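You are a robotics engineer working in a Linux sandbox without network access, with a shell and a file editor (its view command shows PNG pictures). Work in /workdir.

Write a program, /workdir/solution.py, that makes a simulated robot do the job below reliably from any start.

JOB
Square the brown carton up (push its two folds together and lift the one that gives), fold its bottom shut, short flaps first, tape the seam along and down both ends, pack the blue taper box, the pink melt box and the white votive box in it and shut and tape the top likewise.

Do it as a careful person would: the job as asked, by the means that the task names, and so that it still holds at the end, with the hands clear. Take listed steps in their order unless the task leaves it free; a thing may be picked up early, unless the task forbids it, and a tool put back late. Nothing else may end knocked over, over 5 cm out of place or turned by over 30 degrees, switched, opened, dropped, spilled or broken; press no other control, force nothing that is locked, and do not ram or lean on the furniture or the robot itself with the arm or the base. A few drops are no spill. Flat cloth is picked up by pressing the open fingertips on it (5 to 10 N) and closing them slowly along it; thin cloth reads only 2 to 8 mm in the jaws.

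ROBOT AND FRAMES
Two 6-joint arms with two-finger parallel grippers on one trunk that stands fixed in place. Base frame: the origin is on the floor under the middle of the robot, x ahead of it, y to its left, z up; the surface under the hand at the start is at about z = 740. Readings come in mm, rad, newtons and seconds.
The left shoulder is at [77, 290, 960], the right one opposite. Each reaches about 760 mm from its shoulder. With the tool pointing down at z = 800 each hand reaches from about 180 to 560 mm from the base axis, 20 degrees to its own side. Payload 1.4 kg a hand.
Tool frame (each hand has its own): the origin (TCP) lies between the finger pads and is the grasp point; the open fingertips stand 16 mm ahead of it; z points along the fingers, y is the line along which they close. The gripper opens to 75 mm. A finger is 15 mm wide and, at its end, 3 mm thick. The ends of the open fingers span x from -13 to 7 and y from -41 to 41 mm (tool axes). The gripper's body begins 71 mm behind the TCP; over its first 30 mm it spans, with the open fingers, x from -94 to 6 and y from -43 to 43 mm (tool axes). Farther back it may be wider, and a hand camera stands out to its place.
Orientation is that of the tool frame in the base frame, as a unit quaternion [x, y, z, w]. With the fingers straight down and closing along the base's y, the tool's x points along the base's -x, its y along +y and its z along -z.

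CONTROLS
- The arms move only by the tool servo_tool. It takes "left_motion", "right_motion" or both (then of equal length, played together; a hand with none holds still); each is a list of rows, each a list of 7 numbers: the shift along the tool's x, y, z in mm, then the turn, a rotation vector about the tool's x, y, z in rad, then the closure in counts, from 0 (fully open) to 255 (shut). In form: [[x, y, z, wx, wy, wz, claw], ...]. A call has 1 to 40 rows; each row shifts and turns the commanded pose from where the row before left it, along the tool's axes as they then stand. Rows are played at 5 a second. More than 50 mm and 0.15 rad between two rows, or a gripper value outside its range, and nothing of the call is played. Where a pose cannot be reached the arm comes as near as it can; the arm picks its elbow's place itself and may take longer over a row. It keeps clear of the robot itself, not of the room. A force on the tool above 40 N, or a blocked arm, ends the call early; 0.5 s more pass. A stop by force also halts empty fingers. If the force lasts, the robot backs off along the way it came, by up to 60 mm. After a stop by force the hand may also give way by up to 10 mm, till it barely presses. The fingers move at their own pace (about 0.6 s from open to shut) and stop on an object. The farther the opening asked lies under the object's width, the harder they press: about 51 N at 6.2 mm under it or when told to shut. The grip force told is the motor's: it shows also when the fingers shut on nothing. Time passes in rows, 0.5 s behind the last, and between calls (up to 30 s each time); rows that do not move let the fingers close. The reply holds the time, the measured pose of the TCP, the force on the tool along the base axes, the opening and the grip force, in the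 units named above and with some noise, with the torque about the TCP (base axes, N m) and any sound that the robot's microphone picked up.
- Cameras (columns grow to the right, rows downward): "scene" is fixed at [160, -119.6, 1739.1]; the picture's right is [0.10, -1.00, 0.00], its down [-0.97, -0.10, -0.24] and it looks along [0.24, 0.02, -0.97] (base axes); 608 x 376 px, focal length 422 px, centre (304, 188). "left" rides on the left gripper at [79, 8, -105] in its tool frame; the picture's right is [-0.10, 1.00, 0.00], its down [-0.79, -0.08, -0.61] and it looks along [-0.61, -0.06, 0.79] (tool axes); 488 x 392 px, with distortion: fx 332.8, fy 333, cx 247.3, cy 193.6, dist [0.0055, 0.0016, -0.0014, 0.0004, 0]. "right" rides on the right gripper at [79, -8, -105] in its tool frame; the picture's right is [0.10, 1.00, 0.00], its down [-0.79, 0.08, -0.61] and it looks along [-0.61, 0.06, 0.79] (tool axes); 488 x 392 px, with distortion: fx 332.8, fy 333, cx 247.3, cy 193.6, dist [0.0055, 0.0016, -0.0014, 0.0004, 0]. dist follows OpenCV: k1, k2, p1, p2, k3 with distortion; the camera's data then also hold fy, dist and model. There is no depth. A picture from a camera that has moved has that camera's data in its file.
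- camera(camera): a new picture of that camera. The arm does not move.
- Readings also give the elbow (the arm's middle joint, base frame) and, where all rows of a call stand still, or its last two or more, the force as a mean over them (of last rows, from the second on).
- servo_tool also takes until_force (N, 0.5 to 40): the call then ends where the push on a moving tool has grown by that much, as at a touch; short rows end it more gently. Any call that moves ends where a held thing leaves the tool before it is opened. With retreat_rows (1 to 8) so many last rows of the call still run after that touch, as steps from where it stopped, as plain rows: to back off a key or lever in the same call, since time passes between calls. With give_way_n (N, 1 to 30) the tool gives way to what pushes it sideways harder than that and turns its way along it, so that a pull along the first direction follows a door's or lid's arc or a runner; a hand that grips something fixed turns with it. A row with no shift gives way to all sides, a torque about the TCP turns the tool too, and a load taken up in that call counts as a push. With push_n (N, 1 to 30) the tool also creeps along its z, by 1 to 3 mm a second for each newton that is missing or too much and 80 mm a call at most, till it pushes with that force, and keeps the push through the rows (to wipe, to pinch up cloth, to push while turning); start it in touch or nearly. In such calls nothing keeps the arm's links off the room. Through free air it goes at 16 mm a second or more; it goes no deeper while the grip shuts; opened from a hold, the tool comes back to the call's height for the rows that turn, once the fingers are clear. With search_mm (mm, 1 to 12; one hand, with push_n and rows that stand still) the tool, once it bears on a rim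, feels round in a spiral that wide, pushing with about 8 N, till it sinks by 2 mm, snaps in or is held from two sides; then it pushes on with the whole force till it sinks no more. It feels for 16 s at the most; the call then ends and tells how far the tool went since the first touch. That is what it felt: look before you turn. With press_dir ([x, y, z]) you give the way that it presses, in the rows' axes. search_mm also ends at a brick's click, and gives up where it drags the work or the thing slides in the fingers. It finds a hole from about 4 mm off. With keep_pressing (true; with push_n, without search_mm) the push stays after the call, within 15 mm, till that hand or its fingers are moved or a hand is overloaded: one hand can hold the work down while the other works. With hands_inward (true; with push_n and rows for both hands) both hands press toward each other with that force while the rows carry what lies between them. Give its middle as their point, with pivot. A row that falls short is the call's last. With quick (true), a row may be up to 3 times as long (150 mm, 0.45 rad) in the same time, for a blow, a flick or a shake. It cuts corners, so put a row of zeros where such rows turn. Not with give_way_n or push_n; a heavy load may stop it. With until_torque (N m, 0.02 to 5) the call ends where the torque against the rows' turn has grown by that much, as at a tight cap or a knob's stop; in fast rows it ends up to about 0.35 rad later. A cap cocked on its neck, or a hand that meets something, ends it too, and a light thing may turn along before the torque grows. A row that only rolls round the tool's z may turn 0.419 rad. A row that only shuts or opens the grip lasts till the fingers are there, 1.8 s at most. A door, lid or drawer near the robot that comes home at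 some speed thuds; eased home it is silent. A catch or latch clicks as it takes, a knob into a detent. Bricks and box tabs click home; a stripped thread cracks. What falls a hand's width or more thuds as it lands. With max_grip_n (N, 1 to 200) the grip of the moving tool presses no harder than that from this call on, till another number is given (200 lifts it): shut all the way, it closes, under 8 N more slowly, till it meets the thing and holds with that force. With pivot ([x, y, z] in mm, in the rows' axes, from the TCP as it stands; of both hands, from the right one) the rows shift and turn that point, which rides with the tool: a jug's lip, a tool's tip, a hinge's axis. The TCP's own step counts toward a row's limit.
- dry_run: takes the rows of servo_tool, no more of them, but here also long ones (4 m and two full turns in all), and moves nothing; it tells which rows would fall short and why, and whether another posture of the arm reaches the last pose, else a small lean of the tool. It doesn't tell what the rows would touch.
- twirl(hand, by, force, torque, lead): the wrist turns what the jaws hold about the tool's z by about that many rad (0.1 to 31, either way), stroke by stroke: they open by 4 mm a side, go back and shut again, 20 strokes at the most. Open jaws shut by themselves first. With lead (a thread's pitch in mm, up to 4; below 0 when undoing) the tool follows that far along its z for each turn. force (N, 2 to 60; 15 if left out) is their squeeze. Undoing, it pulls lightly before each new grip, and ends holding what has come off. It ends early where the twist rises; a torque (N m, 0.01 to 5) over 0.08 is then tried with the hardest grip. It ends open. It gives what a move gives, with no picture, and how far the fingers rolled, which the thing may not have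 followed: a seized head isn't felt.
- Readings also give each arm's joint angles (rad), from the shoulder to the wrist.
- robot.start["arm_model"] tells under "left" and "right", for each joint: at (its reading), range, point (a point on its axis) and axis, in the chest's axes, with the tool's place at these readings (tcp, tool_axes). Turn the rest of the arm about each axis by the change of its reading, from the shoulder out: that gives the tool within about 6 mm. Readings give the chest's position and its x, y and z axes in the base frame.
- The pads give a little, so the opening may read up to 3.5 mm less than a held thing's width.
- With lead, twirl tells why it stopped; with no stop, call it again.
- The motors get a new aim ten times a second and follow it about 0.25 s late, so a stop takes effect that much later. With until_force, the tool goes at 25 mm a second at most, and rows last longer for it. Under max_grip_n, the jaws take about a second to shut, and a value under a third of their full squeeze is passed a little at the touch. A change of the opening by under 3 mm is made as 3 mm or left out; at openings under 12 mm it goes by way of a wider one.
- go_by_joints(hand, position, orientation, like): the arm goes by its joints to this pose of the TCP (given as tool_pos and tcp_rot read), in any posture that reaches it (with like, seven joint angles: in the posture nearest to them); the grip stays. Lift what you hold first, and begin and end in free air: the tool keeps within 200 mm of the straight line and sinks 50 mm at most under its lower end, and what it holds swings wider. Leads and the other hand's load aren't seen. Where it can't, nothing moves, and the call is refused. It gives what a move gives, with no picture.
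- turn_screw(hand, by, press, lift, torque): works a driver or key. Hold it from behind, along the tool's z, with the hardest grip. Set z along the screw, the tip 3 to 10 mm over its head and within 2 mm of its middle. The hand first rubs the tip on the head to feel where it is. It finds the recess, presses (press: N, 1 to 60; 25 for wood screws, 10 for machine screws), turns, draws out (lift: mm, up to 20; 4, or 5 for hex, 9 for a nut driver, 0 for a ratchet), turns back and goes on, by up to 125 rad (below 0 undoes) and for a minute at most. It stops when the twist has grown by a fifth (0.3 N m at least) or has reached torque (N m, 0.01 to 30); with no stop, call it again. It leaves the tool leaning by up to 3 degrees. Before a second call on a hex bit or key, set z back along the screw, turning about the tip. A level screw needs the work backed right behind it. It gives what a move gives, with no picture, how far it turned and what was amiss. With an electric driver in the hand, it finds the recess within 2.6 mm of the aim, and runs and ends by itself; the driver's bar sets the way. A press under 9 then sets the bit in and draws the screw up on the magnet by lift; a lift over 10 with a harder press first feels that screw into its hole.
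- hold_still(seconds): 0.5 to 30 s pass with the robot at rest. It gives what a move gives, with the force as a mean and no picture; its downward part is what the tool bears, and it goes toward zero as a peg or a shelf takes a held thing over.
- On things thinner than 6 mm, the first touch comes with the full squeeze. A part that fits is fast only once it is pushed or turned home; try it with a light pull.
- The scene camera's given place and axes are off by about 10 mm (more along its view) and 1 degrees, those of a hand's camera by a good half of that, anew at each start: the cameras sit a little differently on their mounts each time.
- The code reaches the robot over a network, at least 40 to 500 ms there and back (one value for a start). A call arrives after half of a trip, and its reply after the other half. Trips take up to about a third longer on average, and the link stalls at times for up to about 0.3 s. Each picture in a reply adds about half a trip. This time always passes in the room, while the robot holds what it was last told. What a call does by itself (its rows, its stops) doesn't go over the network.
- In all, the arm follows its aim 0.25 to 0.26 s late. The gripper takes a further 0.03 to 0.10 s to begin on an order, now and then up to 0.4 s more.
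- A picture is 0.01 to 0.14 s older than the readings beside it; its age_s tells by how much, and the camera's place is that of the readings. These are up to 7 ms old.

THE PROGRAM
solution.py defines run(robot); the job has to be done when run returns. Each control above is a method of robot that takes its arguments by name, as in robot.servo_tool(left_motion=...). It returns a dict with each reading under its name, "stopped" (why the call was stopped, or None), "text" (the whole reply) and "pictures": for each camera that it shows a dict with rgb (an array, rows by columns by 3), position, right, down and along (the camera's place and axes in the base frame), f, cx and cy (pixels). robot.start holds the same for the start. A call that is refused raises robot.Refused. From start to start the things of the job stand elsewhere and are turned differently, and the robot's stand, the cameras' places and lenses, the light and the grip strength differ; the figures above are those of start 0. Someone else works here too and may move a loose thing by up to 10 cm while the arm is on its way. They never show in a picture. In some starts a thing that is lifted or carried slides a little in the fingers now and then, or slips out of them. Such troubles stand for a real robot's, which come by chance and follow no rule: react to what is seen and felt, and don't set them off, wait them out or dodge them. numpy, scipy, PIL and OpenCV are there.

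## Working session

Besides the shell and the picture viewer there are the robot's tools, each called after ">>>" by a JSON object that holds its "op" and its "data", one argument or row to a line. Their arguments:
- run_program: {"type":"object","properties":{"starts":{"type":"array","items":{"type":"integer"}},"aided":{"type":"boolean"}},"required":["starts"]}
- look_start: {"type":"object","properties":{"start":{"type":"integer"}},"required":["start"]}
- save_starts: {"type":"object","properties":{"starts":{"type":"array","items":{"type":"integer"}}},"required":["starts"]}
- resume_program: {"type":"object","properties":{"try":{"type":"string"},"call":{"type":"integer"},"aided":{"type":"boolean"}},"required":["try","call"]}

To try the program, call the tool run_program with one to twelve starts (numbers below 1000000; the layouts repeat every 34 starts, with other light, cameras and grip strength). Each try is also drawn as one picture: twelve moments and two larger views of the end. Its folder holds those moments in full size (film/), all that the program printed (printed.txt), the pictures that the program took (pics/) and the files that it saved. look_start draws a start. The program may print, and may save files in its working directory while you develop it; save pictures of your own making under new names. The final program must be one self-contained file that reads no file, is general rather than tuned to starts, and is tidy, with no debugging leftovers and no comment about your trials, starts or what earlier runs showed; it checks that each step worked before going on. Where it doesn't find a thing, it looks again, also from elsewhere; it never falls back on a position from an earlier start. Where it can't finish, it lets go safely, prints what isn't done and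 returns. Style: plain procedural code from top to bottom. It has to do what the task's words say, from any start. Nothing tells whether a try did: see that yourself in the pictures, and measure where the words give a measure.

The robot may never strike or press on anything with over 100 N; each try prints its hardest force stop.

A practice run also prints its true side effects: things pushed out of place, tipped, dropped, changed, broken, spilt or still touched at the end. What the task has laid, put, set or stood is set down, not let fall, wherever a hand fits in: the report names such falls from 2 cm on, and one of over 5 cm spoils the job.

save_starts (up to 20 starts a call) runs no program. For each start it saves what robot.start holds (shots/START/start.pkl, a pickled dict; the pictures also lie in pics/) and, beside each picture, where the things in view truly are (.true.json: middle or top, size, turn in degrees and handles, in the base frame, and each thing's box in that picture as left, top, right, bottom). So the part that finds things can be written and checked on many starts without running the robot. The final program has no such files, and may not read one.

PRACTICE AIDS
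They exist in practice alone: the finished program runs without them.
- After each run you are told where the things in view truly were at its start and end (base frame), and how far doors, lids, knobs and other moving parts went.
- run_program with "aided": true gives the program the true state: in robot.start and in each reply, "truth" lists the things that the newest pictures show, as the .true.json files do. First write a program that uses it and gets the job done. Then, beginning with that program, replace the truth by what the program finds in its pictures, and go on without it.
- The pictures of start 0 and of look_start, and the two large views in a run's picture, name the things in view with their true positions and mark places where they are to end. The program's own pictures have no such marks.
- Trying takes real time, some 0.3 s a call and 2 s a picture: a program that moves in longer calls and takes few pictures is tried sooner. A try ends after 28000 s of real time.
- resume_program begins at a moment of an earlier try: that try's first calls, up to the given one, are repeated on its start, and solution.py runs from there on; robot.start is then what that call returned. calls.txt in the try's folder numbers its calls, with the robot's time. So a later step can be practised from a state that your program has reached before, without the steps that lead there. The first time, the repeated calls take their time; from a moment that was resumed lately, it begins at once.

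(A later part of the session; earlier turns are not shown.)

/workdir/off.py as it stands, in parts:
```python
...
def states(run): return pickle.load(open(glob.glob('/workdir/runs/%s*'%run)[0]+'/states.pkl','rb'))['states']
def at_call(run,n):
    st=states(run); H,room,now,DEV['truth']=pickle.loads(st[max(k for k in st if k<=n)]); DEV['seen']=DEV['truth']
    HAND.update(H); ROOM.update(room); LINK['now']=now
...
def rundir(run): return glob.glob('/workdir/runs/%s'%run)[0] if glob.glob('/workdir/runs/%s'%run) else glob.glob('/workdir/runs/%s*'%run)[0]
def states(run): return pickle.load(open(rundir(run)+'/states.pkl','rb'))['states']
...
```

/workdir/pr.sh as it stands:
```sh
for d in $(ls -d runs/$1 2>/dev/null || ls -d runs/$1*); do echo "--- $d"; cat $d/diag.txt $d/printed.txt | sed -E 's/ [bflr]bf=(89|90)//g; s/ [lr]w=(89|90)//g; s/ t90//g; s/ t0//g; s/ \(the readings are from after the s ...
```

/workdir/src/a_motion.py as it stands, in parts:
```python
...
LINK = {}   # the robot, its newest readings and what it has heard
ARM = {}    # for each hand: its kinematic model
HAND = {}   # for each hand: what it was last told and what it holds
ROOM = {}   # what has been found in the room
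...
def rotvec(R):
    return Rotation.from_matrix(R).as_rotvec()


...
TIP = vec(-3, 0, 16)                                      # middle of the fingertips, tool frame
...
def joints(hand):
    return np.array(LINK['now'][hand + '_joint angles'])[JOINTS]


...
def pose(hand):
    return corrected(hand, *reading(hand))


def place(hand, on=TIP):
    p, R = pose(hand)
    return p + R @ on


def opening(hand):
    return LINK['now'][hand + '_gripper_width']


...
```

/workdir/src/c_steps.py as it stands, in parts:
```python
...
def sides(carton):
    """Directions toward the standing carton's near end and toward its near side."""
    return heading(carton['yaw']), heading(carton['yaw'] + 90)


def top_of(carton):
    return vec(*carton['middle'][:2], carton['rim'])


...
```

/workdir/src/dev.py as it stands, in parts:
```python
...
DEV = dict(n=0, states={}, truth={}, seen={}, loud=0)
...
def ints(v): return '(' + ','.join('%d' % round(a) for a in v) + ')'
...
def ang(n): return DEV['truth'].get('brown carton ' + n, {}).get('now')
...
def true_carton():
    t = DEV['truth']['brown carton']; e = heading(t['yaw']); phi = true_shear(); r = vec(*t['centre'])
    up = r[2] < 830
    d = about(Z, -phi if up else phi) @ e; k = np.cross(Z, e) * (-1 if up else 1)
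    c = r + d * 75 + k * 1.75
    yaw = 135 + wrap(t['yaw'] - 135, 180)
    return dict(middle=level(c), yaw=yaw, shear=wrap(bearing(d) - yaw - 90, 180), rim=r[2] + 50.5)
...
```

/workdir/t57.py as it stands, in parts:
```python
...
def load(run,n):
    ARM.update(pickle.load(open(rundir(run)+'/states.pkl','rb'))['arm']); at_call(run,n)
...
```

```bash
cd /workdir && cat > t78.py <<'E'
exec(open('off.py').read())
import sys
for run in sys.argv[2:]:
    old=pickle.load(open(rundir(run)+'/states.pkl','rb')); w=old.get('where') or {}
    print('--',run); k=0; last=-9
    for n,s in sorted(old['states'].items()):
        if not w.get(n,'').startswith(sys.argv[1]): continue
        if n>last+3: k+=1
        last=n
        if k not in eval(os.environ.get('K','(1,)')): continue
        at_call(run,n); ARM.update(old['arm']); c=ROOM['carton']; a,b=sides(c); t=true_carton(); o=place('left')-top_of(t); up=t['rim']<900
        g=HAND['left']['goal']; e=place('left')-g[0]-g[1]@TIP
        print(n,w[n],'tip',ints((o@a,o@b,o[2])),'err',ints((e@a,e@b,e[2])),'w%d'%opening('left'),'carton',ints(((t['middle']-c['middle'])@a,(t['middle']-c['middle'])@b,t['yaw']-c['yaw'])),'tilt',DEV['truth']['brown carton']['tilt'],'flaps',ints([ang('%s %s flap'%(k,'top' if up else 'bottom')) or 0 for k in('left','right','front','back')]),'F',ints(np.array([a,b,Z])@LINK['now']['left_ft_force']),ints(np.degrees(joints('left'))),ints(np.degrees(np.array([a,b,Z])@rotvec(pose('left')[1]@g[1].T))))
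E
python3 t78.py hold_shut 095_start14 095_start21 095_start86 095_start2 095_start16 095_start30 095_start6 095_start17 095_start24 095_start32 095_start88 094_start78
```

```text
-- 095_start14
298 hold_shut:1212 tip (58,4,99) err (0,1,-1) w74 carton (-2,-2,0) tilt 90 flaps (94,92,36,34) F (7,-2,-2) (49,28,63,56,97,11) (0,0,0)
299 hold_shut:1213 tip (59,5,62) err (0,0,3) w74 carton (-4,-5,-1) tilt 90 flaps (94,92,41,34) F (-6,2,4) (48,26,73,47,97,10) (0,0,0)
300 hold_shut:1215 tip (60,18,42) err (1,1,0) w74 carton (-4,-18,-1) tilt 86 flaps (94,92,63,34) F (-3,2,7) (48,26,79,41,97,10) (0,0,-1)
301 hold_shut:1215 tip (69,24,15) err (10,2,-14) w61 carton (-4,-22,-3) tilt 90 flaps (93,92,36,49) F (-1,1,8) (49,27,82,40,96,12) (1,-3,1)
302 hold_shut:1215 tip (71,36,10) err (12,2,-8) w46 carton (-4,-35,-6) tilt 90 flaps (93,92,36,40) F (-2,3,12) (49,26,84,39,96,11) (1,-3,0)
303 hold_shut:1215 tip (72,51,-8) err (16,-1,-16) w41 carton (-1,-52,-3) tilt 90 flaps (93,102,36,32) F (2,1,14) (49,27,86,37,96,10) (-1,-4,-1)
304 hold_shut:1215 tip (72,51,-8) err (16,-1,-12) w41 carton (-1,-52,-3) tilt 90 flaps (93,102,36,31) F (2,1,12) (49,27,86,37,97,10) (-1,-4,-1)
-- 095_start21
418 hold_shut:1212 tip (53,6,98) err (-4,5,-1) w75 carton (-1,0,0) tilt 90 flaps (92,91,37,32) F (5,-2,-4) (50,21,72,48,98,12) (0,1,0)
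419 hold_shut:1213 tip (55,8,60) err (-3,4,1) w75 carton (-3,-4,-2) tilt 90 flaps (92,91,38,32) F (-6,1,2) (50,19,82,39,97,12) (0,1,0)
420 hold_shut:1215 tip (61,10,42) err (3,5,0) w75 carton (-3,-5,-2) tilt 90 flaps (92,91,37,34) F (-2,2,4) (50,20,86,37,96,11) (0,-1,-1)
421 hold_shut:1215 tip (75,33,-6) err (16,-4,-36) w61 carton (-4,-37,-12) tilt 90 flaps (92,98,37,32) F (0,1,2) (49,23,90,35,96,12) (-1,-6,1)
422 hold_shut:1215 tip (78,43,-12) err (18,-4,-29) w46 carton (-5,-46,-12) tilt 90 flaps (92,110,37,30) F (-6,2,5) (49,22,92,34,97,11) (-1,-6,0)
423 hold_shut:1215 tip (76,55,-12) err (21,-7,-19) w40 carton (0,-62,-2) tilt 90 flaps (92,110,37,28) F (-5,1,5) (49,21,94,32,98,11) (-2,-5,0)
424 hold_shut:1215 tip (75,55,-12) err (20,-6,-15) w40 carton (0,-61,-2) tilt 90 flaps (92,110,37,29) F (-4,1,7) (49,21,94,31,97,11) (-1,-5,0)
-- 095_start86
258 hold_shut:1212 tip (56,6,99) err (2,5,-1) w74 carton (1,-1,-1) tilt 90 flaps (90,91,36,43) F (6,-2,-3) (51,26,65,56,96,15) (0,0,0)
259 hold_shut:1213 tip (58,6,57) err (4,-1,-2) w74 carton (1,-7,-1) tilt 90 flaps (90,91,36,43) F (-5,2,2) (51,24,77,46,96,15) (0,0,0)
260 hold_shut:1215 tip (63,10,28) err (11,-3,-13) w74 carton (3,-13,-3) tilt 90 flaps (90,91,36,45) F (0,1,4) (50,25,81,43,96,15) (-1,-3,0)
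261 hold_shut:1215 tip (73,30,10) err (20,-1,-20) w61 carton (2,-32,-8) tilt 90 flaps (90,91,36,46) F (-1,1,4) (51,25,85,42,96,16) (-1,-5,0)
-- 095_start2
284 hold_shut:1212 tip (53,6,102) err (-1,3,3) w74 carton (1,-3,0) tilt 90 flaps (89,92,36,32) F (6,-2,-4) (52,24,67,51,105,18) (0,1,0)
285 hold_shut:1213 tip (52,10,59) err (0,-1,-1) w74 carton (3,-10,-2) tilt 90 flaps (89,92,36,32) F (-6,2,2) (52,22,79,41,105,18) (0,0,0)
286 hold_shut:1215 tip (56,13,35) err (4,3,-7) w74 carton (3,-10,-2) tilt 90 flaps (89,92,36,37) F (0,1,5) (52,23,83,37,103,18) (1,-1,-1)
287 hold_shut:1215 tip (62,23,20) err (9,2,-9) w61 carton (2,-21,-4) tilt 90 flaps (88,92,36,46) F (-2,2,7) (52,23,86,35,103,18) (0,-2,-1)
288 hold_shut:1215 tip (71,43,3) err (14,0,-15) w46 carton (-3,-43,-7) tilt 90 flaps (88,92,36,32) F (2,0,10) (52,23,89,33,103,18) (0,-3,-1)
289 hold_shut:1215 tip (70,46,2) err (13,0,-5) w40 carton (-2,-46,-7) tilt 90 flaps (88,92,36,29) F (3,2,15) (52,23,89,33,103,18) (0,-3,-1)
290 hold_shut:1215 tip (70,46,1) err (13,0,-3) w40 carton (-2,-46,-7) tilt 90 flaps (88,92,36,29) F (5,2,21) (52,23,90,32,103,18) (0,-3,-1)
-- 095_start16
312 hold_shut:1212 tip (54,7,102) err (-3,3,3) w74 carton (-2,-4,0) tilt 90 flaps (90,91,38,47) F (8,-3,-3) (55,30,58,56,103,14) (0,1,0)
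313 hold_shut:1213 tip (58,9,63) err (0,2,3) w74 carton (-4,-7,-1) tilt 90 flaps (90,91,44,47) F (-5,3,3) (54,28,70,46,103,14) (0,0,0)
314 hold_shut:1215 tip (60,21,41) err (0,1,-1) w74 carton (-4,-20,-1) tilt 86 flaps (90,91,66,47) F (-5,2,5) (54,27,77,40,103,14) (0,1,-1)
315 hold_shut:1215 tip (59,24,18) err (7,0,-12) w62 carton (2,-24,-3) tilt 90 flaps (89,91,80,52) F (-1,1,7) (54,28,79,39,103,14) (0,-2,0)
316 hold_shut:1215 tip (60,30,16) err (7,0,-2) w47 carton (2,-29,-3) tilt 90 flaps (89,91,41,56) F (-2,3,14) (54,27,81,38,103,14) (0,-2,0)
317 hold_shut:1215 tip (60,29,18) err (7,2,10) w41 carton (2,-27,-3) tilt 90 flaps (89,91,41,54) F (5,0,22) (54,26,82,36,102,14) (1,-1,-1)
318 hold_shut:1215 tip (61,29,9) err (0,6,7) w41 carton (-6,-23,-2) tilt 90 flaps (89,91,41,55) F (6,1,22) (54,27,84,32,102,14) (2,1,-1)
-- 095_start30
274 hold_shut:1212 tip (51,5,102) err (-5,2,2) w74 carton (-1,-3,-1) tilt 90 flaps (93,93,36,47) F (5,-2,-2) (52,28,61,56,100,21) (0,0,0)
275 hold_shut:1213 tip (57,0,59) err (-1,0,0) w74 carton (-2,0,0) tilt 90 flaps (93,93,38,47) F (-7,3,3) (52,25,74,47,101,21) (0,0,0)
276 hold_shut:1215 tip (60,-1,38) err (3,-1,-3) w75 carton (-2,0,0) tilt 90 flaps (93,93,49,51) F (-6,3,4) (52,25,79,43,100,21) (0,-1,0)
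277 hold_shut:1215 tip (63,-6,22) err (6,-3,-7) w62 carton (-2,3,0) tilt 90 flaps (93,93,62,71) F (-5,2,9) (52,25,83,40,101,21) (-1,-1,0)
278 hold_shut:1215 tip (63,-7,12) err (7,-1,-6) w45 carton (-1,5,0) tilt 90 flaps (93,93,76,81) F (0,0,11) (52,25,84,38,100,21) (0,-2,0)
279 hold_shut:1215 tip (63,-7,2) err (7,-2,-6) w39 carton (-1,5,0) tilt 90 flaps (93,93,89,90) F (0,0,14) (52,26,86,36,100,21) (-1,-2,0)
280 hold_shut:1215 tip (63,-8,2) err (7,-3,-2) w39 carton (-1,5,0) tilt 90 flaps (93,93,89,90) F (1,1,18) (52,26,87,36,100,21) (-1,-2,0)
-- 095_start6
405 hold_shut:1212 tip (56,-1,99) err (0,0,-1) w74 carton (-1,1,1) tilt 90 flaps (91,92,39,46) F (7,-2,-3) (50,24,68,54,99,11) (0,0,0)
406 hold_shut:1213 tip (56,-2,56) err (0,-1,-3) w74 carton (-1,1,1) tilt 90 flaps (91,92,39,46) F (-6,2,3) (50,23,79,44,98,11) (0,-1,0)
407 hold_shut:1215 tip (60,-1,40) err (4,0,-2) w74 carton (-1,1,1) tilt 90 flaps (91,92,47,50) F (-6,2,4) (50,22,83,41,98,11) (0,-1,0)
408 hold_shut:1215 tip (64,-5,20) err (9,-4,-10) w61 carton (-1,1,1) tilt 90 flaps (91,92,66,72) F (-4,0,7) (50,23,87,38,99,11) (-1,-2,0)
409 hold_shut:1215 tip (66,-7,8) err (9,-3,-9) w45 carton (-2,5,2) tilt 90 flaps (91,92,80,84) F (1,1,11) (50,23,89,36,99,11) (-1,-2,0)
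410 hold_shut:1215 tip (66,-8,0) err (9,-2,-7) w39 carton (-1,5,2) tilt 90 flaps (91,92,90,90) F (2,0,15) (50,23,90,35,98,11) (0,-3,0)
411 hold_shut:1215 tip (66,-7,0) err (10,-1,-3) w39 carton (-1,5,2) tilt 90 flaps (91,92,90,90) F (1,0,19) (50,23,90,34,98,11) (-1,-2,0)
-- 095_start17
284 hold_shut:1212 tip (51,2,99) err (1,1,0) w74 carton (5,0,0) tilt 90 flaps (88,88,36,44) F (6,-2,-3) (52,25,67,53,97,14) (0,0,0)
285 hold_shut:1213 tip (53,-3,58) err (2,-2,-1) w74 carton (4,1,1) tilt 90 flaps (88,89,38,44) F (-7,3,3) (52,23,78,43,97,13) (0,0,0)
286 hold_shut:1215 tip (56,-3,39) err (4,-1,-3) w74 carton (3,2,1) tilt 90 flaps (89,89,48,52) F (-1,-1,5) (52,23,82,40,97,13) (-1,-1,0)
287 hold_shut:1215 tip (56,-10,22) err (5,-7,-8) w62 carton (3,3,1) tilt 90 flaps (89,89,62,73) F (0,0,9) (51,24,85,37,97,13) (-1,-2,1)
288 hold_shut:1215 tip (57,-9,10) err (7,-3,-8) w46 carton (5,6,1) tilt 90 flaps (90,90,81,85) F (0,0,11) (52,24,87,35,97,13) (0,-2,0)
289 hold_shut:1215 tip (56,-10,3) err (7,-3,-5) w39 carton (5,7,1) tilt 90 flaps (90,90,89,90) F (1,-2,14) (52,24,89,33,97,13) (0,-2,0)
290 hold_shut:1215 tip (57,-9,2) err (7,-2,-2) w39 carton (5,7,1) tilt 90 flaps (90,90,90,90) F (1,-1,20) (52,24,90,32,97,13) (0,-1,0)
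-- 095_start24
295 hold_shut:1212 tip (53,1,99) err (-1,2,-1) w74 carton (1,1,0) tilt 90 flaps (91,94,36,33) F (7,-1,-3) (47,23,69,51,96,11) (0,0,0)
296 hold_shut:1213 tip (54,-2,59) err (-2,0,0) w74 carton (-1,2,0) tilt 90 flaps (91,94,38,37) F (-6,2,2) (47,23,79,42,97,11) (0,0,0)
297 hold_shut:1215 tip (55,0,46) err (-1,1,5) w74 carton (-1,2,0) tilt 90 flaps (91,94,45,44) F (-4,1,5) (47,22,83,38,97,11) (0,1,0)
298 hold_shut:1215 tip (59,-6,26) err (3,-4,-4) w62 carton (-1,2,0) tilt 90 flaps (91,94,61,65) F (1,0,10) (47,23,86,36,96,11) (0,-1,0)
299 hold_shut:1215 tip (59,-3,12) err (4,-2,-5) w45 carton (-1,1,0) tilt 90 flaps (91,94,78,80) F (0,0,13) (47,23,88,34,97,11) (-1,-1,0)
300 hold_shut:1215 tip (58,-2,2) err (4,-1,-5) w38 carton (1,1,-1) tilt 90 flaps (91,94,90,90) F (-1,-1,13) (47,24,90,32,96,11) (0,-1,0)
301 hold_shut:1215 tip (59,-2,2) err (4,-1,-2) w38 carton (1,1,-1) tilt 90 flaps (91,94,90,90) F (-2,0,16) (47,23,90,32,96,11) (0,-1,0)
-- 095_start32
271 hold_shut:1212 tip (54,2,101) err (-1,2,2) w74 carton (1,0,0) tilt 90 flaps (94,92,36,32) F (5,-2,-2) (48,24,68,54,98,9) (0,0,0)
272 hold_shut:1213 tip (56,-2,61) err (1,-2,1) w74 carton (-1,0,0) tilt 90 flaps (94,92,36,34) F (-7,2,2) (48,23,78,46,98,9) (0,0,0)
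273 hold_shut:1215 tip (56,0,42) err (0,1,1) w74 carton (-1,1,0) tilt 90 flaps (94,92,46,45) F (-4,0,6) (48,22,83,40,98,9) (0,0,0)
274 hold_shut:1215 tip (58,2,26) err (2,-1,-4) w61 carton (-1,-3,0) tilt 90 flaps (94,92,64,59) F (-1,1,12) (48,23,85,39,98,9) (0,-1,0)
275 hold_shut:1215 tip (59,3,12) err (3,0,-6) w45 carton (0,-3,0) tilt 90 flaps (94,92,80,78) F (-4,1,12) (48,23,88,36,98,9) (0,-1,0)
276 hold_shut:1215 tip (59,3,3) err (4,-1,-5) w39 carton (0,-3,0) tilt 90 flaps (94,92,88,88) F (-1,0,12) (48,24,89,34,98,9) (0,-1,0)
277 hold_shut:1215 tip (59,2,0) err (4,-1,-4) w39 carton (0,-3,0) tilt 90 flaps (94,92,90,90) F (-1,0,16) (48,24,90,33,98,9) (0,-1,0)
-- 095_start88
299 hold_shut:1212 tip (50,2,99) err (-1,2,0) w74 carton (4,0,0) tilt 90 flaps (96,91,38,45) F (6,-3,-3) (48,29,61,53,96,13) (0,0,0)
300 hold_shut:1213 tip (51,-3,59) err (0,-3,-1) w74 carton (4,0,0) tilt 90 flaps (96,91,38,45) F (-7,2,2) (47,27,73,43,96,13) (0,0,1)
301 hold_shut:1215 tip (53,-1,40) err (2,1,-1) w74 carton (4,1,0) tilt 90 flaps (96,91,48,52) F (-5,1,6) (48,27,77,39,96,13) (0,-1,0)
302 hold_shut:1215 tip (54,-6,26) err (4,-3,-3) w61 carton (4,3,0) tilt 90 flaps (96,91,60,69) F (-4,1,8) (47,27,80,37,96,13) (-1,-1,1)
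303 hold_shut:1215 tip (56,-6,11) err (6,-1,-7) w45 carton (5,5,1) tilt 90 flaps (96,91,80,84) F (1,0,11) (48,28,83,35,96,13) (0,-2,0)
304 hold_shut:1215 tip (55,-9,4) err (5,-2,-3) w39 carton (5,7,1) tilt 90 flaps (96,91,90,90) F (-3,2,14) (47,28,84,33,96,13) (-1,-1,0)
305 hold_shut:1215 tip (55,-8,3) err (5,-1,0) w39 carton (5,7,1) tilt 90 flaps (96,91,90,90) F (-1,0,17) (48,27,85,32,96,13) (0,-1,0)
-- 094_start78
289 hold_shut:1201 tip (45,6,102) err (-4,4,3) w75 carton (7,-2,0) tilt 90 flaps (96,96,49,46) F (4,-2,-1) (58,32,56,59,101,25) (1,1,0)
290 hold_shut:1202 tip (48,2,58) err (-1,0,-1) w75 carton (7,-2,0) tilt 90 flaps (96,96,49,46) F (-6,2,2) (58,30,69,49,101,25) (0,0,0)
291 hold_shut:1204 tip (53,0,39) err (4,-2,-3) w75 carton (7,-2,0) tilt 90 flaps (96,96,52,52) F (-4,1,4) (58,30,73,47,101,25) (-1,-1,0)
292 hold_shut:1204 tip (54,-1,22) err (5,-3,-7) w62 carton (7,-2,0) tilt 90 flaps (96,96,70,71) F (-3,1,9) (58,30,77,43,102,25) (-1,-1,0)
293 hold_shut:1204 tip (55,-1,9) err (7,-4,-9) w45 carton (7,-3,0) tilt 90 flaps (96,96,86,87) F (-2,1,9) (58,30,80,41,101,25) (-1,-2,0)
294 hold_shut:1204 tip (56,1,4) err (8,-3,-4) w39 carton (8,-4,0) tilt 90 flaps (96,96,90,90) F (3,-2,15) (58,30,81,40,102,25) (-1,-2,0)
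295 hold_shut:1204 tip (54,-1,2) err (7,-3,-1) w39 carton (8,-2,0) tilt 90 flaps (96,96,90,90) F (4,0,21) (58,30,81,39,101,25) (0,-2,0)
```

```bash
cd /workdir && cat > t79.py <<'E'
exec(open('off.py').read())
import sys
for run in sys.argv[1:]:
    old=pickle.load(open(rundir(run)+'/states.pkl','rb')); w=old.get('where') or {}
    print('--',run); k=0; last=-9
    for n,s in sorted(old['states'].items()):
        if not w.get(n,'').startswith('fold_flap'): continue
        if n>last+3: k+=1
        last=n
        if k not in eval(os.environ.get('K','(3,4)')): continue
        at_call(run,n); ARM.update(old['arm']); c=ROOM['carton']; a,b=sides(c); t=true_carton(); o=place('left')-top_of(t); up=t['rim']<900
        g=HAND['left']['goal']; e=place('left')-g[0]-g[1]@TIP
        print(n,w[n][-4:],'tip',ints((o@a,o@b,o[2])),'err',ints((e@a,e@b,e[2])),'carton',ints(((t['middle']-c['middle'])@a,(t['middle']-c['middle'])@b,t['yaw']-c['yaw'])),'tilt',DEV['truth']['brown carton']['tilt'],'flaps',ints([ang('%s %s flap'%(k,'top' if up else 'bottom')) or 0 for k in('front','back')]),'F',ints(np.array([a,b,Z])@LINK['now']['left_ft_force']),'z',ints(100*np.array([a,b,Z])@pose('left')[1][:,2]))
E
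python3 t79.py 095_start14 095_start6; K='(7,8)' python3 t79.py 095_start6 095_start32
```

```text
-- 095_start14
250 1139 tip (18,-108,107) err (0,3,0) carton (-3,-3,1) tilt 90 flaps (0,-4) F (9,-3,-4) z (-33,-54,-77)
251 1140 tip (19,-109,78) err (1,2,-5) carton (-3,-3,1) tilt 90 flaps (0,-4) F (1,0,1) z (-28,-53,-80)
252 1142 tip (19,-101,69) err (0,2,-3) carton (-3,-3,1) tilt 90 flaps (0,-4) F (6,-4,3) z (-27,-52,-81)
253 1142 tip (19,-91,69) err (1,1,-1) carton (-3,5,1) tilt 90 flaps (8,-4) F (-1,-2,6) z (-29,-52,-80)
254 1142 tip (19,-85,67) err (1,-2,3) carton (-3,14,1) tilt 90 flaps (12,-4) F (3,-5,7) z (-31,-51,-80)
255 1142 tip (19,-54,53) err (1,10,-1) carton (-2,10,1) tilt 90 flaps (38,-4) F (3,-2,8) z (-31,-49,-82)
256 1142 tip (19,-37,34) err (0,10,-6) carton (-3,6,1) tilt 90 flaps (58,-13) F (-2,1,11) z (-31,-47,-83)
257 1142 tip (20,-39,24) err (1,0,1) carton (-3,6,1) tilt 90 flaps (66,-16) F (8,-3,9) z (-29,-48,-83)
258 1149 tip (25,-57,9) err (2,1,-7) carton (-1,29,0) tilt 90 flaps (70,-6) F (-2,0,7) z (-24,-42,-88)
259 1149 tip (31,-74,1) err (8,-12,-2) carton (-1,33,0) tilt 90 flaps (68,-6) F (-7,0,13) z (-20,-35,-91)
260 1149 tip (28,-75,0) err (6,-13,0) carton (-1,33,0) tilt 90 flaps (64,-6) F (10,-5,11) z (-19,-29,-94)
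261 1151 tip (24,-93,104) err (1,2,-1) carton (-2,50,3) tilt 90 flaps (36,-6) F (0,1,-4) z (-39,-23,-89)
265 1139 tip (35,121,108) err (3,2,-1) carton (-4,-5,0) tilt 90 flaps (36,-6) F (10,-2,-2) z (-18,63,-76)
266 1140 tip (31,118,80) err (-1,-1,-4) carton (-4,-5,0) tilt 90 flaps (36,-6) F (8,-1,-3) z (-15,60,-79)
267 1142 tip (32,113,71) err (1,0,-3) carton (-4,-7,0) tilt 90 flaps (36,-6) F (1,2,6) z (-13,59,-80)
268 1142 tip (32,97,69) err (1,-1,-2) carton (-3,-11,0) tilt 90 flaps (36,6) F (3,3,7) z (-12,58,-80)
269 1142 tip (31,87,66) err (1,-1,1) carton (-3,-18,-1) tilt 90 flaps (36,14) F (6,3,6) z (-12,56,-82)
270 1142 tip (31,81,65) err (-1,4,11) carton (-4,-23,-1) tilt 90 flaps (36,18) F (4,3,9) z (-12,59,-80)
271 1142 tip (30,47,39) err (-1,-11,-1) carton (-4,-16,-1) tilt 90 flaps (43,51) F (4,1,11) z (-9,55,-83)
272 1142 tip (32,52,38) err (0,5,15) carton (-4,-14,-1) tilt 90 flaps (46,52) F (10,-1,14) z (-8,57,-82)
273 1149 tip (32,57,10) err (-2,-5,-7) carton (-5,-33,-1) tilt 90 flaps (63,67) F (8,1,9) z (-6,44,-90)
274 1149 tip (37,67,5) err (2,6,0) carton (-5,-33,-1) tilt 90 flaps (64,66) F (-7,2,15) z (-8,39,-92)
275 1149 tip (37,70,2) err (3,9,3) carton (-4,-33,-1) tilt 90 flaps (60,62) F (8,1,11) z (-9,33,-94)
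276 1151 tip (34,81,105) err (-1,-1,1) carton (-5,-38,-2) tilt 90 flaps (36,34) F (0,0,-4) z (-28,35,-89)
-- 095_start6
357 1139 tip (17,-112,104) err (1,1,-3) carton (-1,0,1) tilt 90 flaps (0,-3) F (9,-3,-4) z (-31,-54,-78)
358 1140 tip (15,-116,67) err (-2,-2,-16) carton (-1,0,1) tilt 90 flaps (0,-3) F (8,-1,-2) z (-25,-53,-81)
359 1142 tip (15,-105,66) err (-2,0,-6) carton (-1,0,1) tilt 90 flaps (3,-3) F (-9,1,6) z (-26,-52,-81)
360 1142 tip (16,-98,65) err (1,2,-5) carton (1,14,1) tilt 90 flaps (8,-3) F (-9,0,7) z (-27,-51,-81)
361 1142 tip (15,-97,64) err (3,2,0) carton (4,30,0) tilt 90 flaps (8,-3) F (8,-6,4) z (-28,-50,-82)
362 1142 tip (14,-92,63) err (1,-4,10) carton (3,34,0) tilt 90 flaps (12,-3) F (4,-4,9) z (-30,-53,-79)
363 1142 tip (13,-72,56) err (1,0,16) carton (4,31,0) tilt 90 flaps (27,-3) F (7,-3,11) z (-31,-51,-80)
364 1142 tip (13,-55,4) err (0,8,-19) carton (4,31,0) tilt 90 flaps (73,-6) F (1,-2,10) z (-25,-46,-85)
365 1149 tip (16,-70,-1) err (-3,-8,-17) carton (3,33,0) tilt 90 flaps (76,-5) F (-6,1,14) z (-26,-45,-86)
366 1149 tip (16,-71,-3) err (-3,-9,-6) carton (3,33,0) tilt 90 flaps (69,-5) F (7,-4,14) z (-23,-36,-91)
367 1149 tip (17,-73,-3) err (-1,-10,-3) carton (3,34,0) tilt 90 flaps (64,-5) F (4,-3,16) z (-20,-28,-94)
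368 1151 tip (13,-89,105) err (-1,1,1) carton (8,47,3) tilt 90 flaps (39,-5) F (-1,1,-2) z (-38,-23,-90)
372 1139 tip (27,121,109) err (0,8,2) carton (-2,1,1) tilt 90 flaps (39,-5) F (9,-2,-3) z (-15,60,-78)
373 1140 tip (24,111,79) err (-4,-2,-4) carton (-2,1,1) tilt 90 flaps (39,-5) F (-1,1,2) z (-11,58,-81)
374 1142 tip (26,105,69) err (-2,-2,-4) carton (-2,-1,1) tilt 90 flaps (39,-4) F (-1,2,4) z (-10,56,-82)
375 1142 tip (28,91,67) err (0,-2,-4) carton (-1,-6,1) tilt 90 flaps (39,7) F (-7,2,9) z (-9,57,-82)
376 1142 tip (28,83,66) err (0,1,2) carton (-1,-13,1) tilt 90 flaps (39,12) F (-8,3,10) z (-10,57,-82)
377 1142 tip (27,69,59) err (1,-2,6) carton (0,-16,0) tilt 90 flaps (39,25) F (8,2,6) z (-9,56,-82)
378 1142 tip (28,43,38) err (1,-8,-2) carton (0,-9,0) tilt 90 flaps (40,51) F (0,1,13) z (-6,54,-84)
379 1142 tip (28,42,33) err (1,1,9) carton (0,-8,0) tilt 90 flaps (49,56) F (1,0,14) z (-4,58,-82)
380 1149 tip (29,47,7) err (1,-2,-8) carton (0,-20,0) tilt 90 flaps (65,72) F (6,1,10) z (-3,46,-89)
381 1149 tip (29,47,0) err (1,-2,-3) carton (0,-20,0) tilt 90 flaps (66,86) F (-7,2,13) z (-6,35,-93)
382 1149 tip (31,49,-4) err (3,2,-3) carton (0,-18,0) tilt 90 flaps (66,90) F (6,0,11) z (-6,31,-95)
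383 1151 tip (28,60,105) err (0,-2,0) carton (0,-18,0) tilt 90 flaps (39,46) F (-3,0,-2) z (-25,33,-91)
-- 095_start6
659 1139 tip (24,-111,107) err (-2,3,1) carton (-2,1,1) tilt 90 flaps (0,0) F (8,-1,-1) z (-21,-52,-82)
660 1140 tip (25,-114,83) err (-1,1,1) carton (-2,1,1) tilt 90 flaps (0,0) F (0,2,2) z (-17,-53,-83)
661 1142 tip (28,-106,64) err (2,0,-9) carton (-2,1,1) tilt 90 flaps (0,0) F (-6,1,10) z (-15,-53,-83)
662 1142 tip (27,-89,63) err (1,-1,-8) carton (-2,1,1) tilt 90 flaps (0,12) F (-2,-3,7) z (-17,-51,-84)
663 1142 tip (26,-87,62) err (-4,2,-2) carton (-5,19,0) tilt 90 flaps (0,14) F (9,-7,5) z (-20,-49,-85)
664 1142 tip (26,-72,57) err (-4,1,4) carton (-5,19,0) tilt 90 flaps (0,26) F (1,-3,9) z (-22,-52,-83)
665 1142 tip (27,-48,35) err (-3,13,-4) carton (-5,19,0) tilt 90 flaps (0,51) F (5,-3,7) z (-21,-46,-86)
666 1142 tip (28,-44,18) err (-1,8,-5) carton (-5,19,0) tilt 90 flaps (-9,65) F (1,-1,11) z (-21,-46,-86)
667 1149 tip (38,-49,10) err (5,-1,-7) carton (-5,19,0) tilt 90 flaps (-1,68) F (-4,-1,7) z (-14,-41,-90)
668 1149 tip (40,-65,1) err (7,-17,-3) carton (-5,19,0) tilt 90 flaps (-1,67) F (-1,-3,12) z (-10,-38,-92)
669 1149 tip (38,-72,-2) err (4,-24,-3) carton (-5,19,0) tilt 90 flaps (-1,64) F (3,-5,14) z (-8,-32,-94)
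670 1151 tip (32,-65,108) err (-1,1,2) carton (-5,21,1) tilt 90 flaps (-1,36) F (-3,2,0) z (-25,-22,-94)
674 1139 tip (17,118,109) err (-2,5,1) carton (1,1,1) tilt 90 flaps (-1,36) F (9,-2,-2) z (-13,57,-81)
675 1140 tip (16,113,103) err (-3,0,20) carton (1,1,1) tilt 90 flaps (-1,36) F (-5,1,2) z (-13,56,-82)
676 1142 tip (18,106,67) err (-1,1,-6) carton (1,1,1) tilt 90 flaps (-2,36) F (-2,1,9) z (-8,59,-81)
677 1142 tip (20,89,65) err (0,2,-6) carton (1,1,1) tilt 90 flaps (11,36) F (-6,3,10) z (-8,58,-81)
678 1142 tip (20,59,51) err (1,-11,-15) carton (1,0,1) tilt 90 flaps (36,36) F (6,2,6) z (-7,51,-86)
679 1142 tip (20,47,41) err (1,-7,-14) carton (1,0,1) tilt 90 flaps (48,36) F (8,3,4) z (-6,52,-85)
680 1142 tip (21,47,42) err (1,5,1) carton (1,0,1) tilt 90 flaps (48,38) F (8,4,5) z (-5,56,-83)
681 1142 tip (20,46,41) err (0,13,16) carton (1,0,1) tilt 90 flaps (48,39) F (6,5,14) z (-5,57,-82)
682 1149 tip (21,40,30) err (-4,-1,15) carton (-3,-12,1) tilt 90 flaps (53,38) F (6,6,13) z (-6,46,-88)
683 1149 tip (22,44,16) err (-3,3,12) carton (-3,-12,1) tilt 90 flaps (60,45) F (3,4,12) z (-7,34,-94)
684 1149 tip (25,53,8) err (0,12,8) carton (-3,-12,1) tilt 90 flaps (66,52) F (6,2,10) z (-5,32,-94)
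685 1151 tip (22,55,109) err (-3,-1,3) carton (-3,-12,1) tilt 90 flaps (33,36) F (1,-2,-3) z (-20,29,-94)
-- 095_start32
526 1139 tip (26,-111,107) err (1,3,0) carton (-1,0,0) tilt 90 flaps (0,-1) F (8,-3,-2) z (-21,-52,-83)
527 1140 tip (25,-112,81) err (-1,2,-2) carton (-1,0,0) tilt 90 flaps (0,-1) F (8,-2,-1) z (-18,-53,-83)
528 1142 tip (26,-103,64) err (0,3,-8) carton (-1,0,0) tilt 90 flaps (0,0) F (8,-5,2) z (-16,-51,-85)
529 1142 tip (26,-94,65) err (1,1,-6) carton (0,8,1) tilt 90 flaps (0,6) F (0,-3,3) z (-18,-51,-84)
530 1142 tip (26,-86,64) err (2,-9,0) carton (1,8,1) tilt 90 flaps (0,12) F (3,-6,6) z (-19,-52,-83)
531 1142 tip (24,-68,57) err (1,4,4) carton (1,19,1) tilt 90 flaps (0,26) F (6,-5,8) z (-21,-51,-84)
532 1142 tip (23,-46,38) err (0,14,-2) carton (1,19,1) tilt 90 flaps (-2,49) F (6,-2,8) z (-22,-45,-87)
533 1142 tip (24,-45,18) err (0,7,-5) carton (1,19,1) tilt 90 flaps (-9,65) F (8,-3,8) z (-19,-46,-86)
534 1149 tip (31,-56,6) err (3,-9,-11) carton (1,19,1) tilt 90 flaps (-1,70) F (-5,0,8) z (-14,-44,-89)
535 1149 tip (34,-68,1) err (6,-20,-4) carton (1,19,1) tilt 90 flaps (-1,68) F (-5,-2,10) z (-10,-39,-91)
536 1149 tip (29,-71,-1) err (1,-23,-2) carton (1,19,1) tilt 90 flaps (-1,63) F (8,-8,11) z (-9,-31,-95)
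537 1151 tip (25,-77,106) err (-1,0,0) carton (3,33,6) tilt 90 flaps (-1,36) F (0,1,-2) z (-25,-23,-94)
541 1139 tip (24,116,108) err (1,1,0) carton (0,-1,1) tilt 90 flaps (-1,36) F (8,-2,-2) z (-6,58,-81)
542 1140 tip (22,114,76) err (-1,-1,-7) carton (0,-1,1) tilt 90 flaps (-1,36) F (2,0,1) z (-3,56,-82)
543 1142 tip (23,102,67) err (0,-4,-6) carton (0,-1,1) tilt 90 flaps (1,36) F (-8,3,6) z (-2,54,-84)
544 1142 tip (25,87,65) err (1,-1,-6) carton (-1,-2,0) tilt 90 flaps (12,36) F (-3,4,4) z (0,54,-84)
545 1142 tip (26,82,64) err (5,4,-1) carton (1,-9,-1) tilt 90 flaps (15,36) F (-9,5,8) z (2,55,-83)
546 1142 tip (24,60,54) err (2,-3,-1) carton (1,-9,-1) tilt 90 flaps (34,35) F (-3,4,8) z (1,54,-84)
547 1142 tip (25,47,42) err (3,-4,1) carton (1,-9,-1) tilt 90 flaps (48,36) F (-7,1,10) z (1,53,-85)
548 1142 tip (25,46,40) err (3,4,16) carton (1,-9,-1) tilt 90 flaps (49,39) F (-1,1,14) z (0,56,-83)
549 1149 tip (24,40,30) err (3,1,13) carton (2,-10,-1) tilt 90 flaps (55,38) F (9,3,12) z (1,45,-89)
550 1149 tip (26,49,10) err (5,6,5) carton (1,-15,-1) tilt 90 flaps (65,52) F (4,3,13) z (1,34,-94)
551 1149 tip (27,50,7) err (5,6,6) carton (1,-15,-1) tilt 90 flaps (70,52) F (9,-1,13) z (1,31,-95)
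552 1151 tip (21,58,107) err (-1,0,1) carton (1,-15,-1) tilt 90 flaps (34,36) F (0,-1,-2) z (-14,31,-94)
```

```bash
cd /workdir; for s in 28 6 21 17; do W=175 sh pr.sh 095_start$s | sed -n '/== 5 /,/== 6 /p' | cut -c1-170; done
```

```text
 #88 206s == 5 square the carton up [15:43] root(408,-63,742) y-90
#90 s lying  (408,-138,-90,2) err(-2,-1,0,1) fit(67,100)
#99 s lying  (465,-86,-95,2) err(-1,0,-1,0) fit(64,100)
#125 s lying  (466,-86,-95,2) err(-1,0,-1,0) fit(65,100)
!! #125 square the carton up: the carton did not stay open open_carton:1534
  root(473,-11,742) y-95
#128 s lying  (466,-86,-95,2) err(-1,0,-1,0) fit(64,100)
#154 s lying  (467,-86,-95,2) err(-1,-1,-1,0) fit(65,100)
!! #154 square the carton up: the carton did not stay open open_carton:1534
  root(474,-11,742) y-95
#157 s lying  (467,-86,-95,2) err(-1,-1,-1,0) fit(65,100)
#183 s lying  (469,-87,-95,2) err(-2,0,-1,0) fit(64,100)
!! #183 square the carton up: the carton did not stay open open_carton:1534
  root(476,-12,742) y-95
#186 s lying  (469,-87,-95,2) err(-1,0,-1,0) fit(65,100)
#212 s lying  (470,-87,-95,2) err(-1,0,-1,0) fit(65,100)
!! #212 square the carton up: the carton did not stay open open_carton:1534
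  root(477,-12,742) y-95
#215 s lying  (470,-87,-95,2) err(-2,0,-1,0) fit(64,100)
#241 s lying  (471,-87,-95,2) err(-1,0,-1,0) fit(65,100)
!! #241 square the carton up: the carton did not stay open open_carton:1534
  root(478,-12,742) y-95
#244 s lying  (471,-87,-95,2) err(-2,0,-1,1) fit(63,100)
#270 s lying  (472,-87,-95,2) err(-2,0,-1,1) fit(63,100)
!! #270 square the carton up: the carton did not stay open open_carton:1534
  root(479,-12,742) y-95
#273 s lying  (472,-87,-95,2) err(-1,-2,0,-1) fit(67,100)
#299 s lying  (473,-88,-95,2) err(-1,0,-1,0) fit(65,100)
!! #299 square the carton up: the carton did not stay open open_carton:1534
  root(480,-13,742) y-95
#302 s lying  (473,-88,-95,2) err(-1,0,-1,0) fit(65,100)
#328 s lying  (474,-88,-95,2) err(-1,0,-1,0) fit(65,100)
!! #328 square the carton up: the carton did not stay open open_carton:1534
  root(481,-13,742) y-95
#331 s lying  (474,-88,-95,2) err(-2,0,-1,0) fit(64,100)
#357 s lying  (474,-89,-96,2) err(0,1,0,0) fit(64,100)
!! #357 square the carton up: the carton did not stay open open_carton:1534
  root(482,-14,742) y-96
#360 s lying  (474,-89,-96,2) err(0,0,0,0) fit(64,100)
#386 s lying  (476,-89,-96,2) err(-1,0,0,0) fit(64,100)
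!! #386 square the carton up: the carton did not stay open open_carton:1534
  root(484,-14,742) y-96
 #389 1123s == 5 GAVE UP [16:05] root(484,-14,742) y-96
GAVE UP at 5 square the carton up the carton did not stay open [5, 5, 5, 5, 5, 5, 5, 5, 5, 5]
 #91 239s == 5 square the carton up [15:45] root(478,-155,742) y-90
#93 s lying  (478,-230,-90,2) err(-1,-2,0,-2) fit(62,100)
#102 s lying  (465,-131,-91,2) err(0,-1,-1,-2) fit(66,99)
#133 s lying  (472,-120,-90,54) err(0,-2,-1,3) fit(59,100)
!! #133 square the carton up: the carton did not stay open open_carton:1534
  root(472,-45,742) y-90
#136 s lying  (472,-120,-90,54) err(0,-2,-1,3) fit(59,100)
#152 s lying  (473,-120,-90,58) err(0,-2,0,3) fit(58,100)
!! #152 square the carton up: the carton did not stay open open_carton:1534
  root(473,-45,742) y-90
#155 s lying  (473,-120,-90,58) err(0,-2,0,3) fit(59,100)
#170 s lying  (475,-121,-89,60) err(-1,-1,-1,3) fit(58,100)
!! #170 square the carton up: the carton did not stay open open_carton:1534
  root(474,-46,742) y-89
#173 s lying  (475,-121,-89,60) err(-1,-2,-1,3) fit(58,100)
#188 s lying  (476,-121,-89,61) err(-1,-2,-1,3) fit(58,100)
!! #188 square the carton up: the carton did not stay open open_carton:1534
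  root(475,-46,742) y-89
#191 s lying  (476,-121,-89,61) err(-1,-3,-1,4) fit(59,100)
#206 s lying  (476,-121,-89,62) err(-1,-2,-1,3) fit(58,100)
!! #206 square the carton up: the carton did not stay open open_carton:1534
  root(475,-46,742) y-89
#209 s lying  (476,-121,-89,62) err(-1,-3,-1,3) fit(57,100)
#224 s lying  (478,-122,-89,62) err(0,-3,-1,3) fit(57,100)
!! #224 square the carton up: the carton did not stay open open_carton:1534
  root(477,-47,742) y-89
#227 s lying  (478,-122,-89,62) err(0,-2,-1,3) fit(57,100)
#242 s lying  (480,-123,-89,62) err(0,-3,0,3) fit(57,100)
!! #242 square the carton up: the carton did not stay open open_carton:1534
  root(479,-48,742) y-89
#245 s lying  (480,-123,-89,62) err(0,-3,0,3) fit(57,100)
#260 s lying  (482,-124,-89,92) err(1,-1,0,2) fit(50,100)
 #261 772s == 6 stand the carton up [15:58] root(481,-49,742) y-89
 #92 234s == 5 square the carton up [15:44] root(458,-144,742) y-119
#94 s lying  (422,-210,-119,2) err(0,-1,1,0) fit(71,94)
#103 s lying  (471,-136,-97,2) err(-1,-1,1,-2) fit(69,99)
!! #127 square the carton up: the fingertip missed the lower flap open_carton:1533 square_up:997 pin_lower_layer:979
  root(481,-62,742) y-97
#134 s lying  (469,-137,-97,2) err(-1,0,1,-2) fit(69,99)
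!! #158 square the carton up: the fingertip missed the lower flap open_carton:1533 square_up:997 pin_lower_layer:979
  root(479,-63,742) y-97
#165 s lying  (467,-139,-98,2) err(-1,0,1,-1) fit(68,100)
!! #189 square the carton up: the fingertip missed the lower flap open_carton:1533 square_up:997 pin_lower_layer:979
  root(477,-65,742) y-98
#196 s lying  (466,-140,-98,2) err(-1,0,1,-1) fit(68,100)
!! #220 square the carton up: the fingertip missed the lower flap open_carton:1533 square_up:997 pin_lower_layer:979
  root(477,-66,742) y-98
#227 s lying  (464,-142,-98,2) err(0,1,1,0) fit(67,100)
#268 s lying  (486,-110,-110,84) err(-1,0,0,1) fit(53,100)
 #269 670s == 6 stand the carton up [15:55] root(512,-40,742) y-110
 #88 222s == 5 square the carton up [15:44] root(428,-105,742) y-90
#90 s lying  (428,-180,-90,2) err(2,-3,0,0) fit(61,100)
#99 s lying  (466,-135,-94,2) err(2,-4,0,-1) fit(58,100)
#125 s lying  (477,-125,-91,53) err(1,-5,0,3) fit(50,100)
!! #125 square the carton up: the carton did not stay open open_carton:1534
  root(478,-50,742) y-91
#128 s lying  (477,-125,-91,53) err(1,-6,0,4) fit(50,100)
#144 s lying  (482,-124,-90,89) err(2,-3,-1,1) fit(46,100)
 #145 397s == 6 stand the carton up [15:48] root(482,-49,742) y-90
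```

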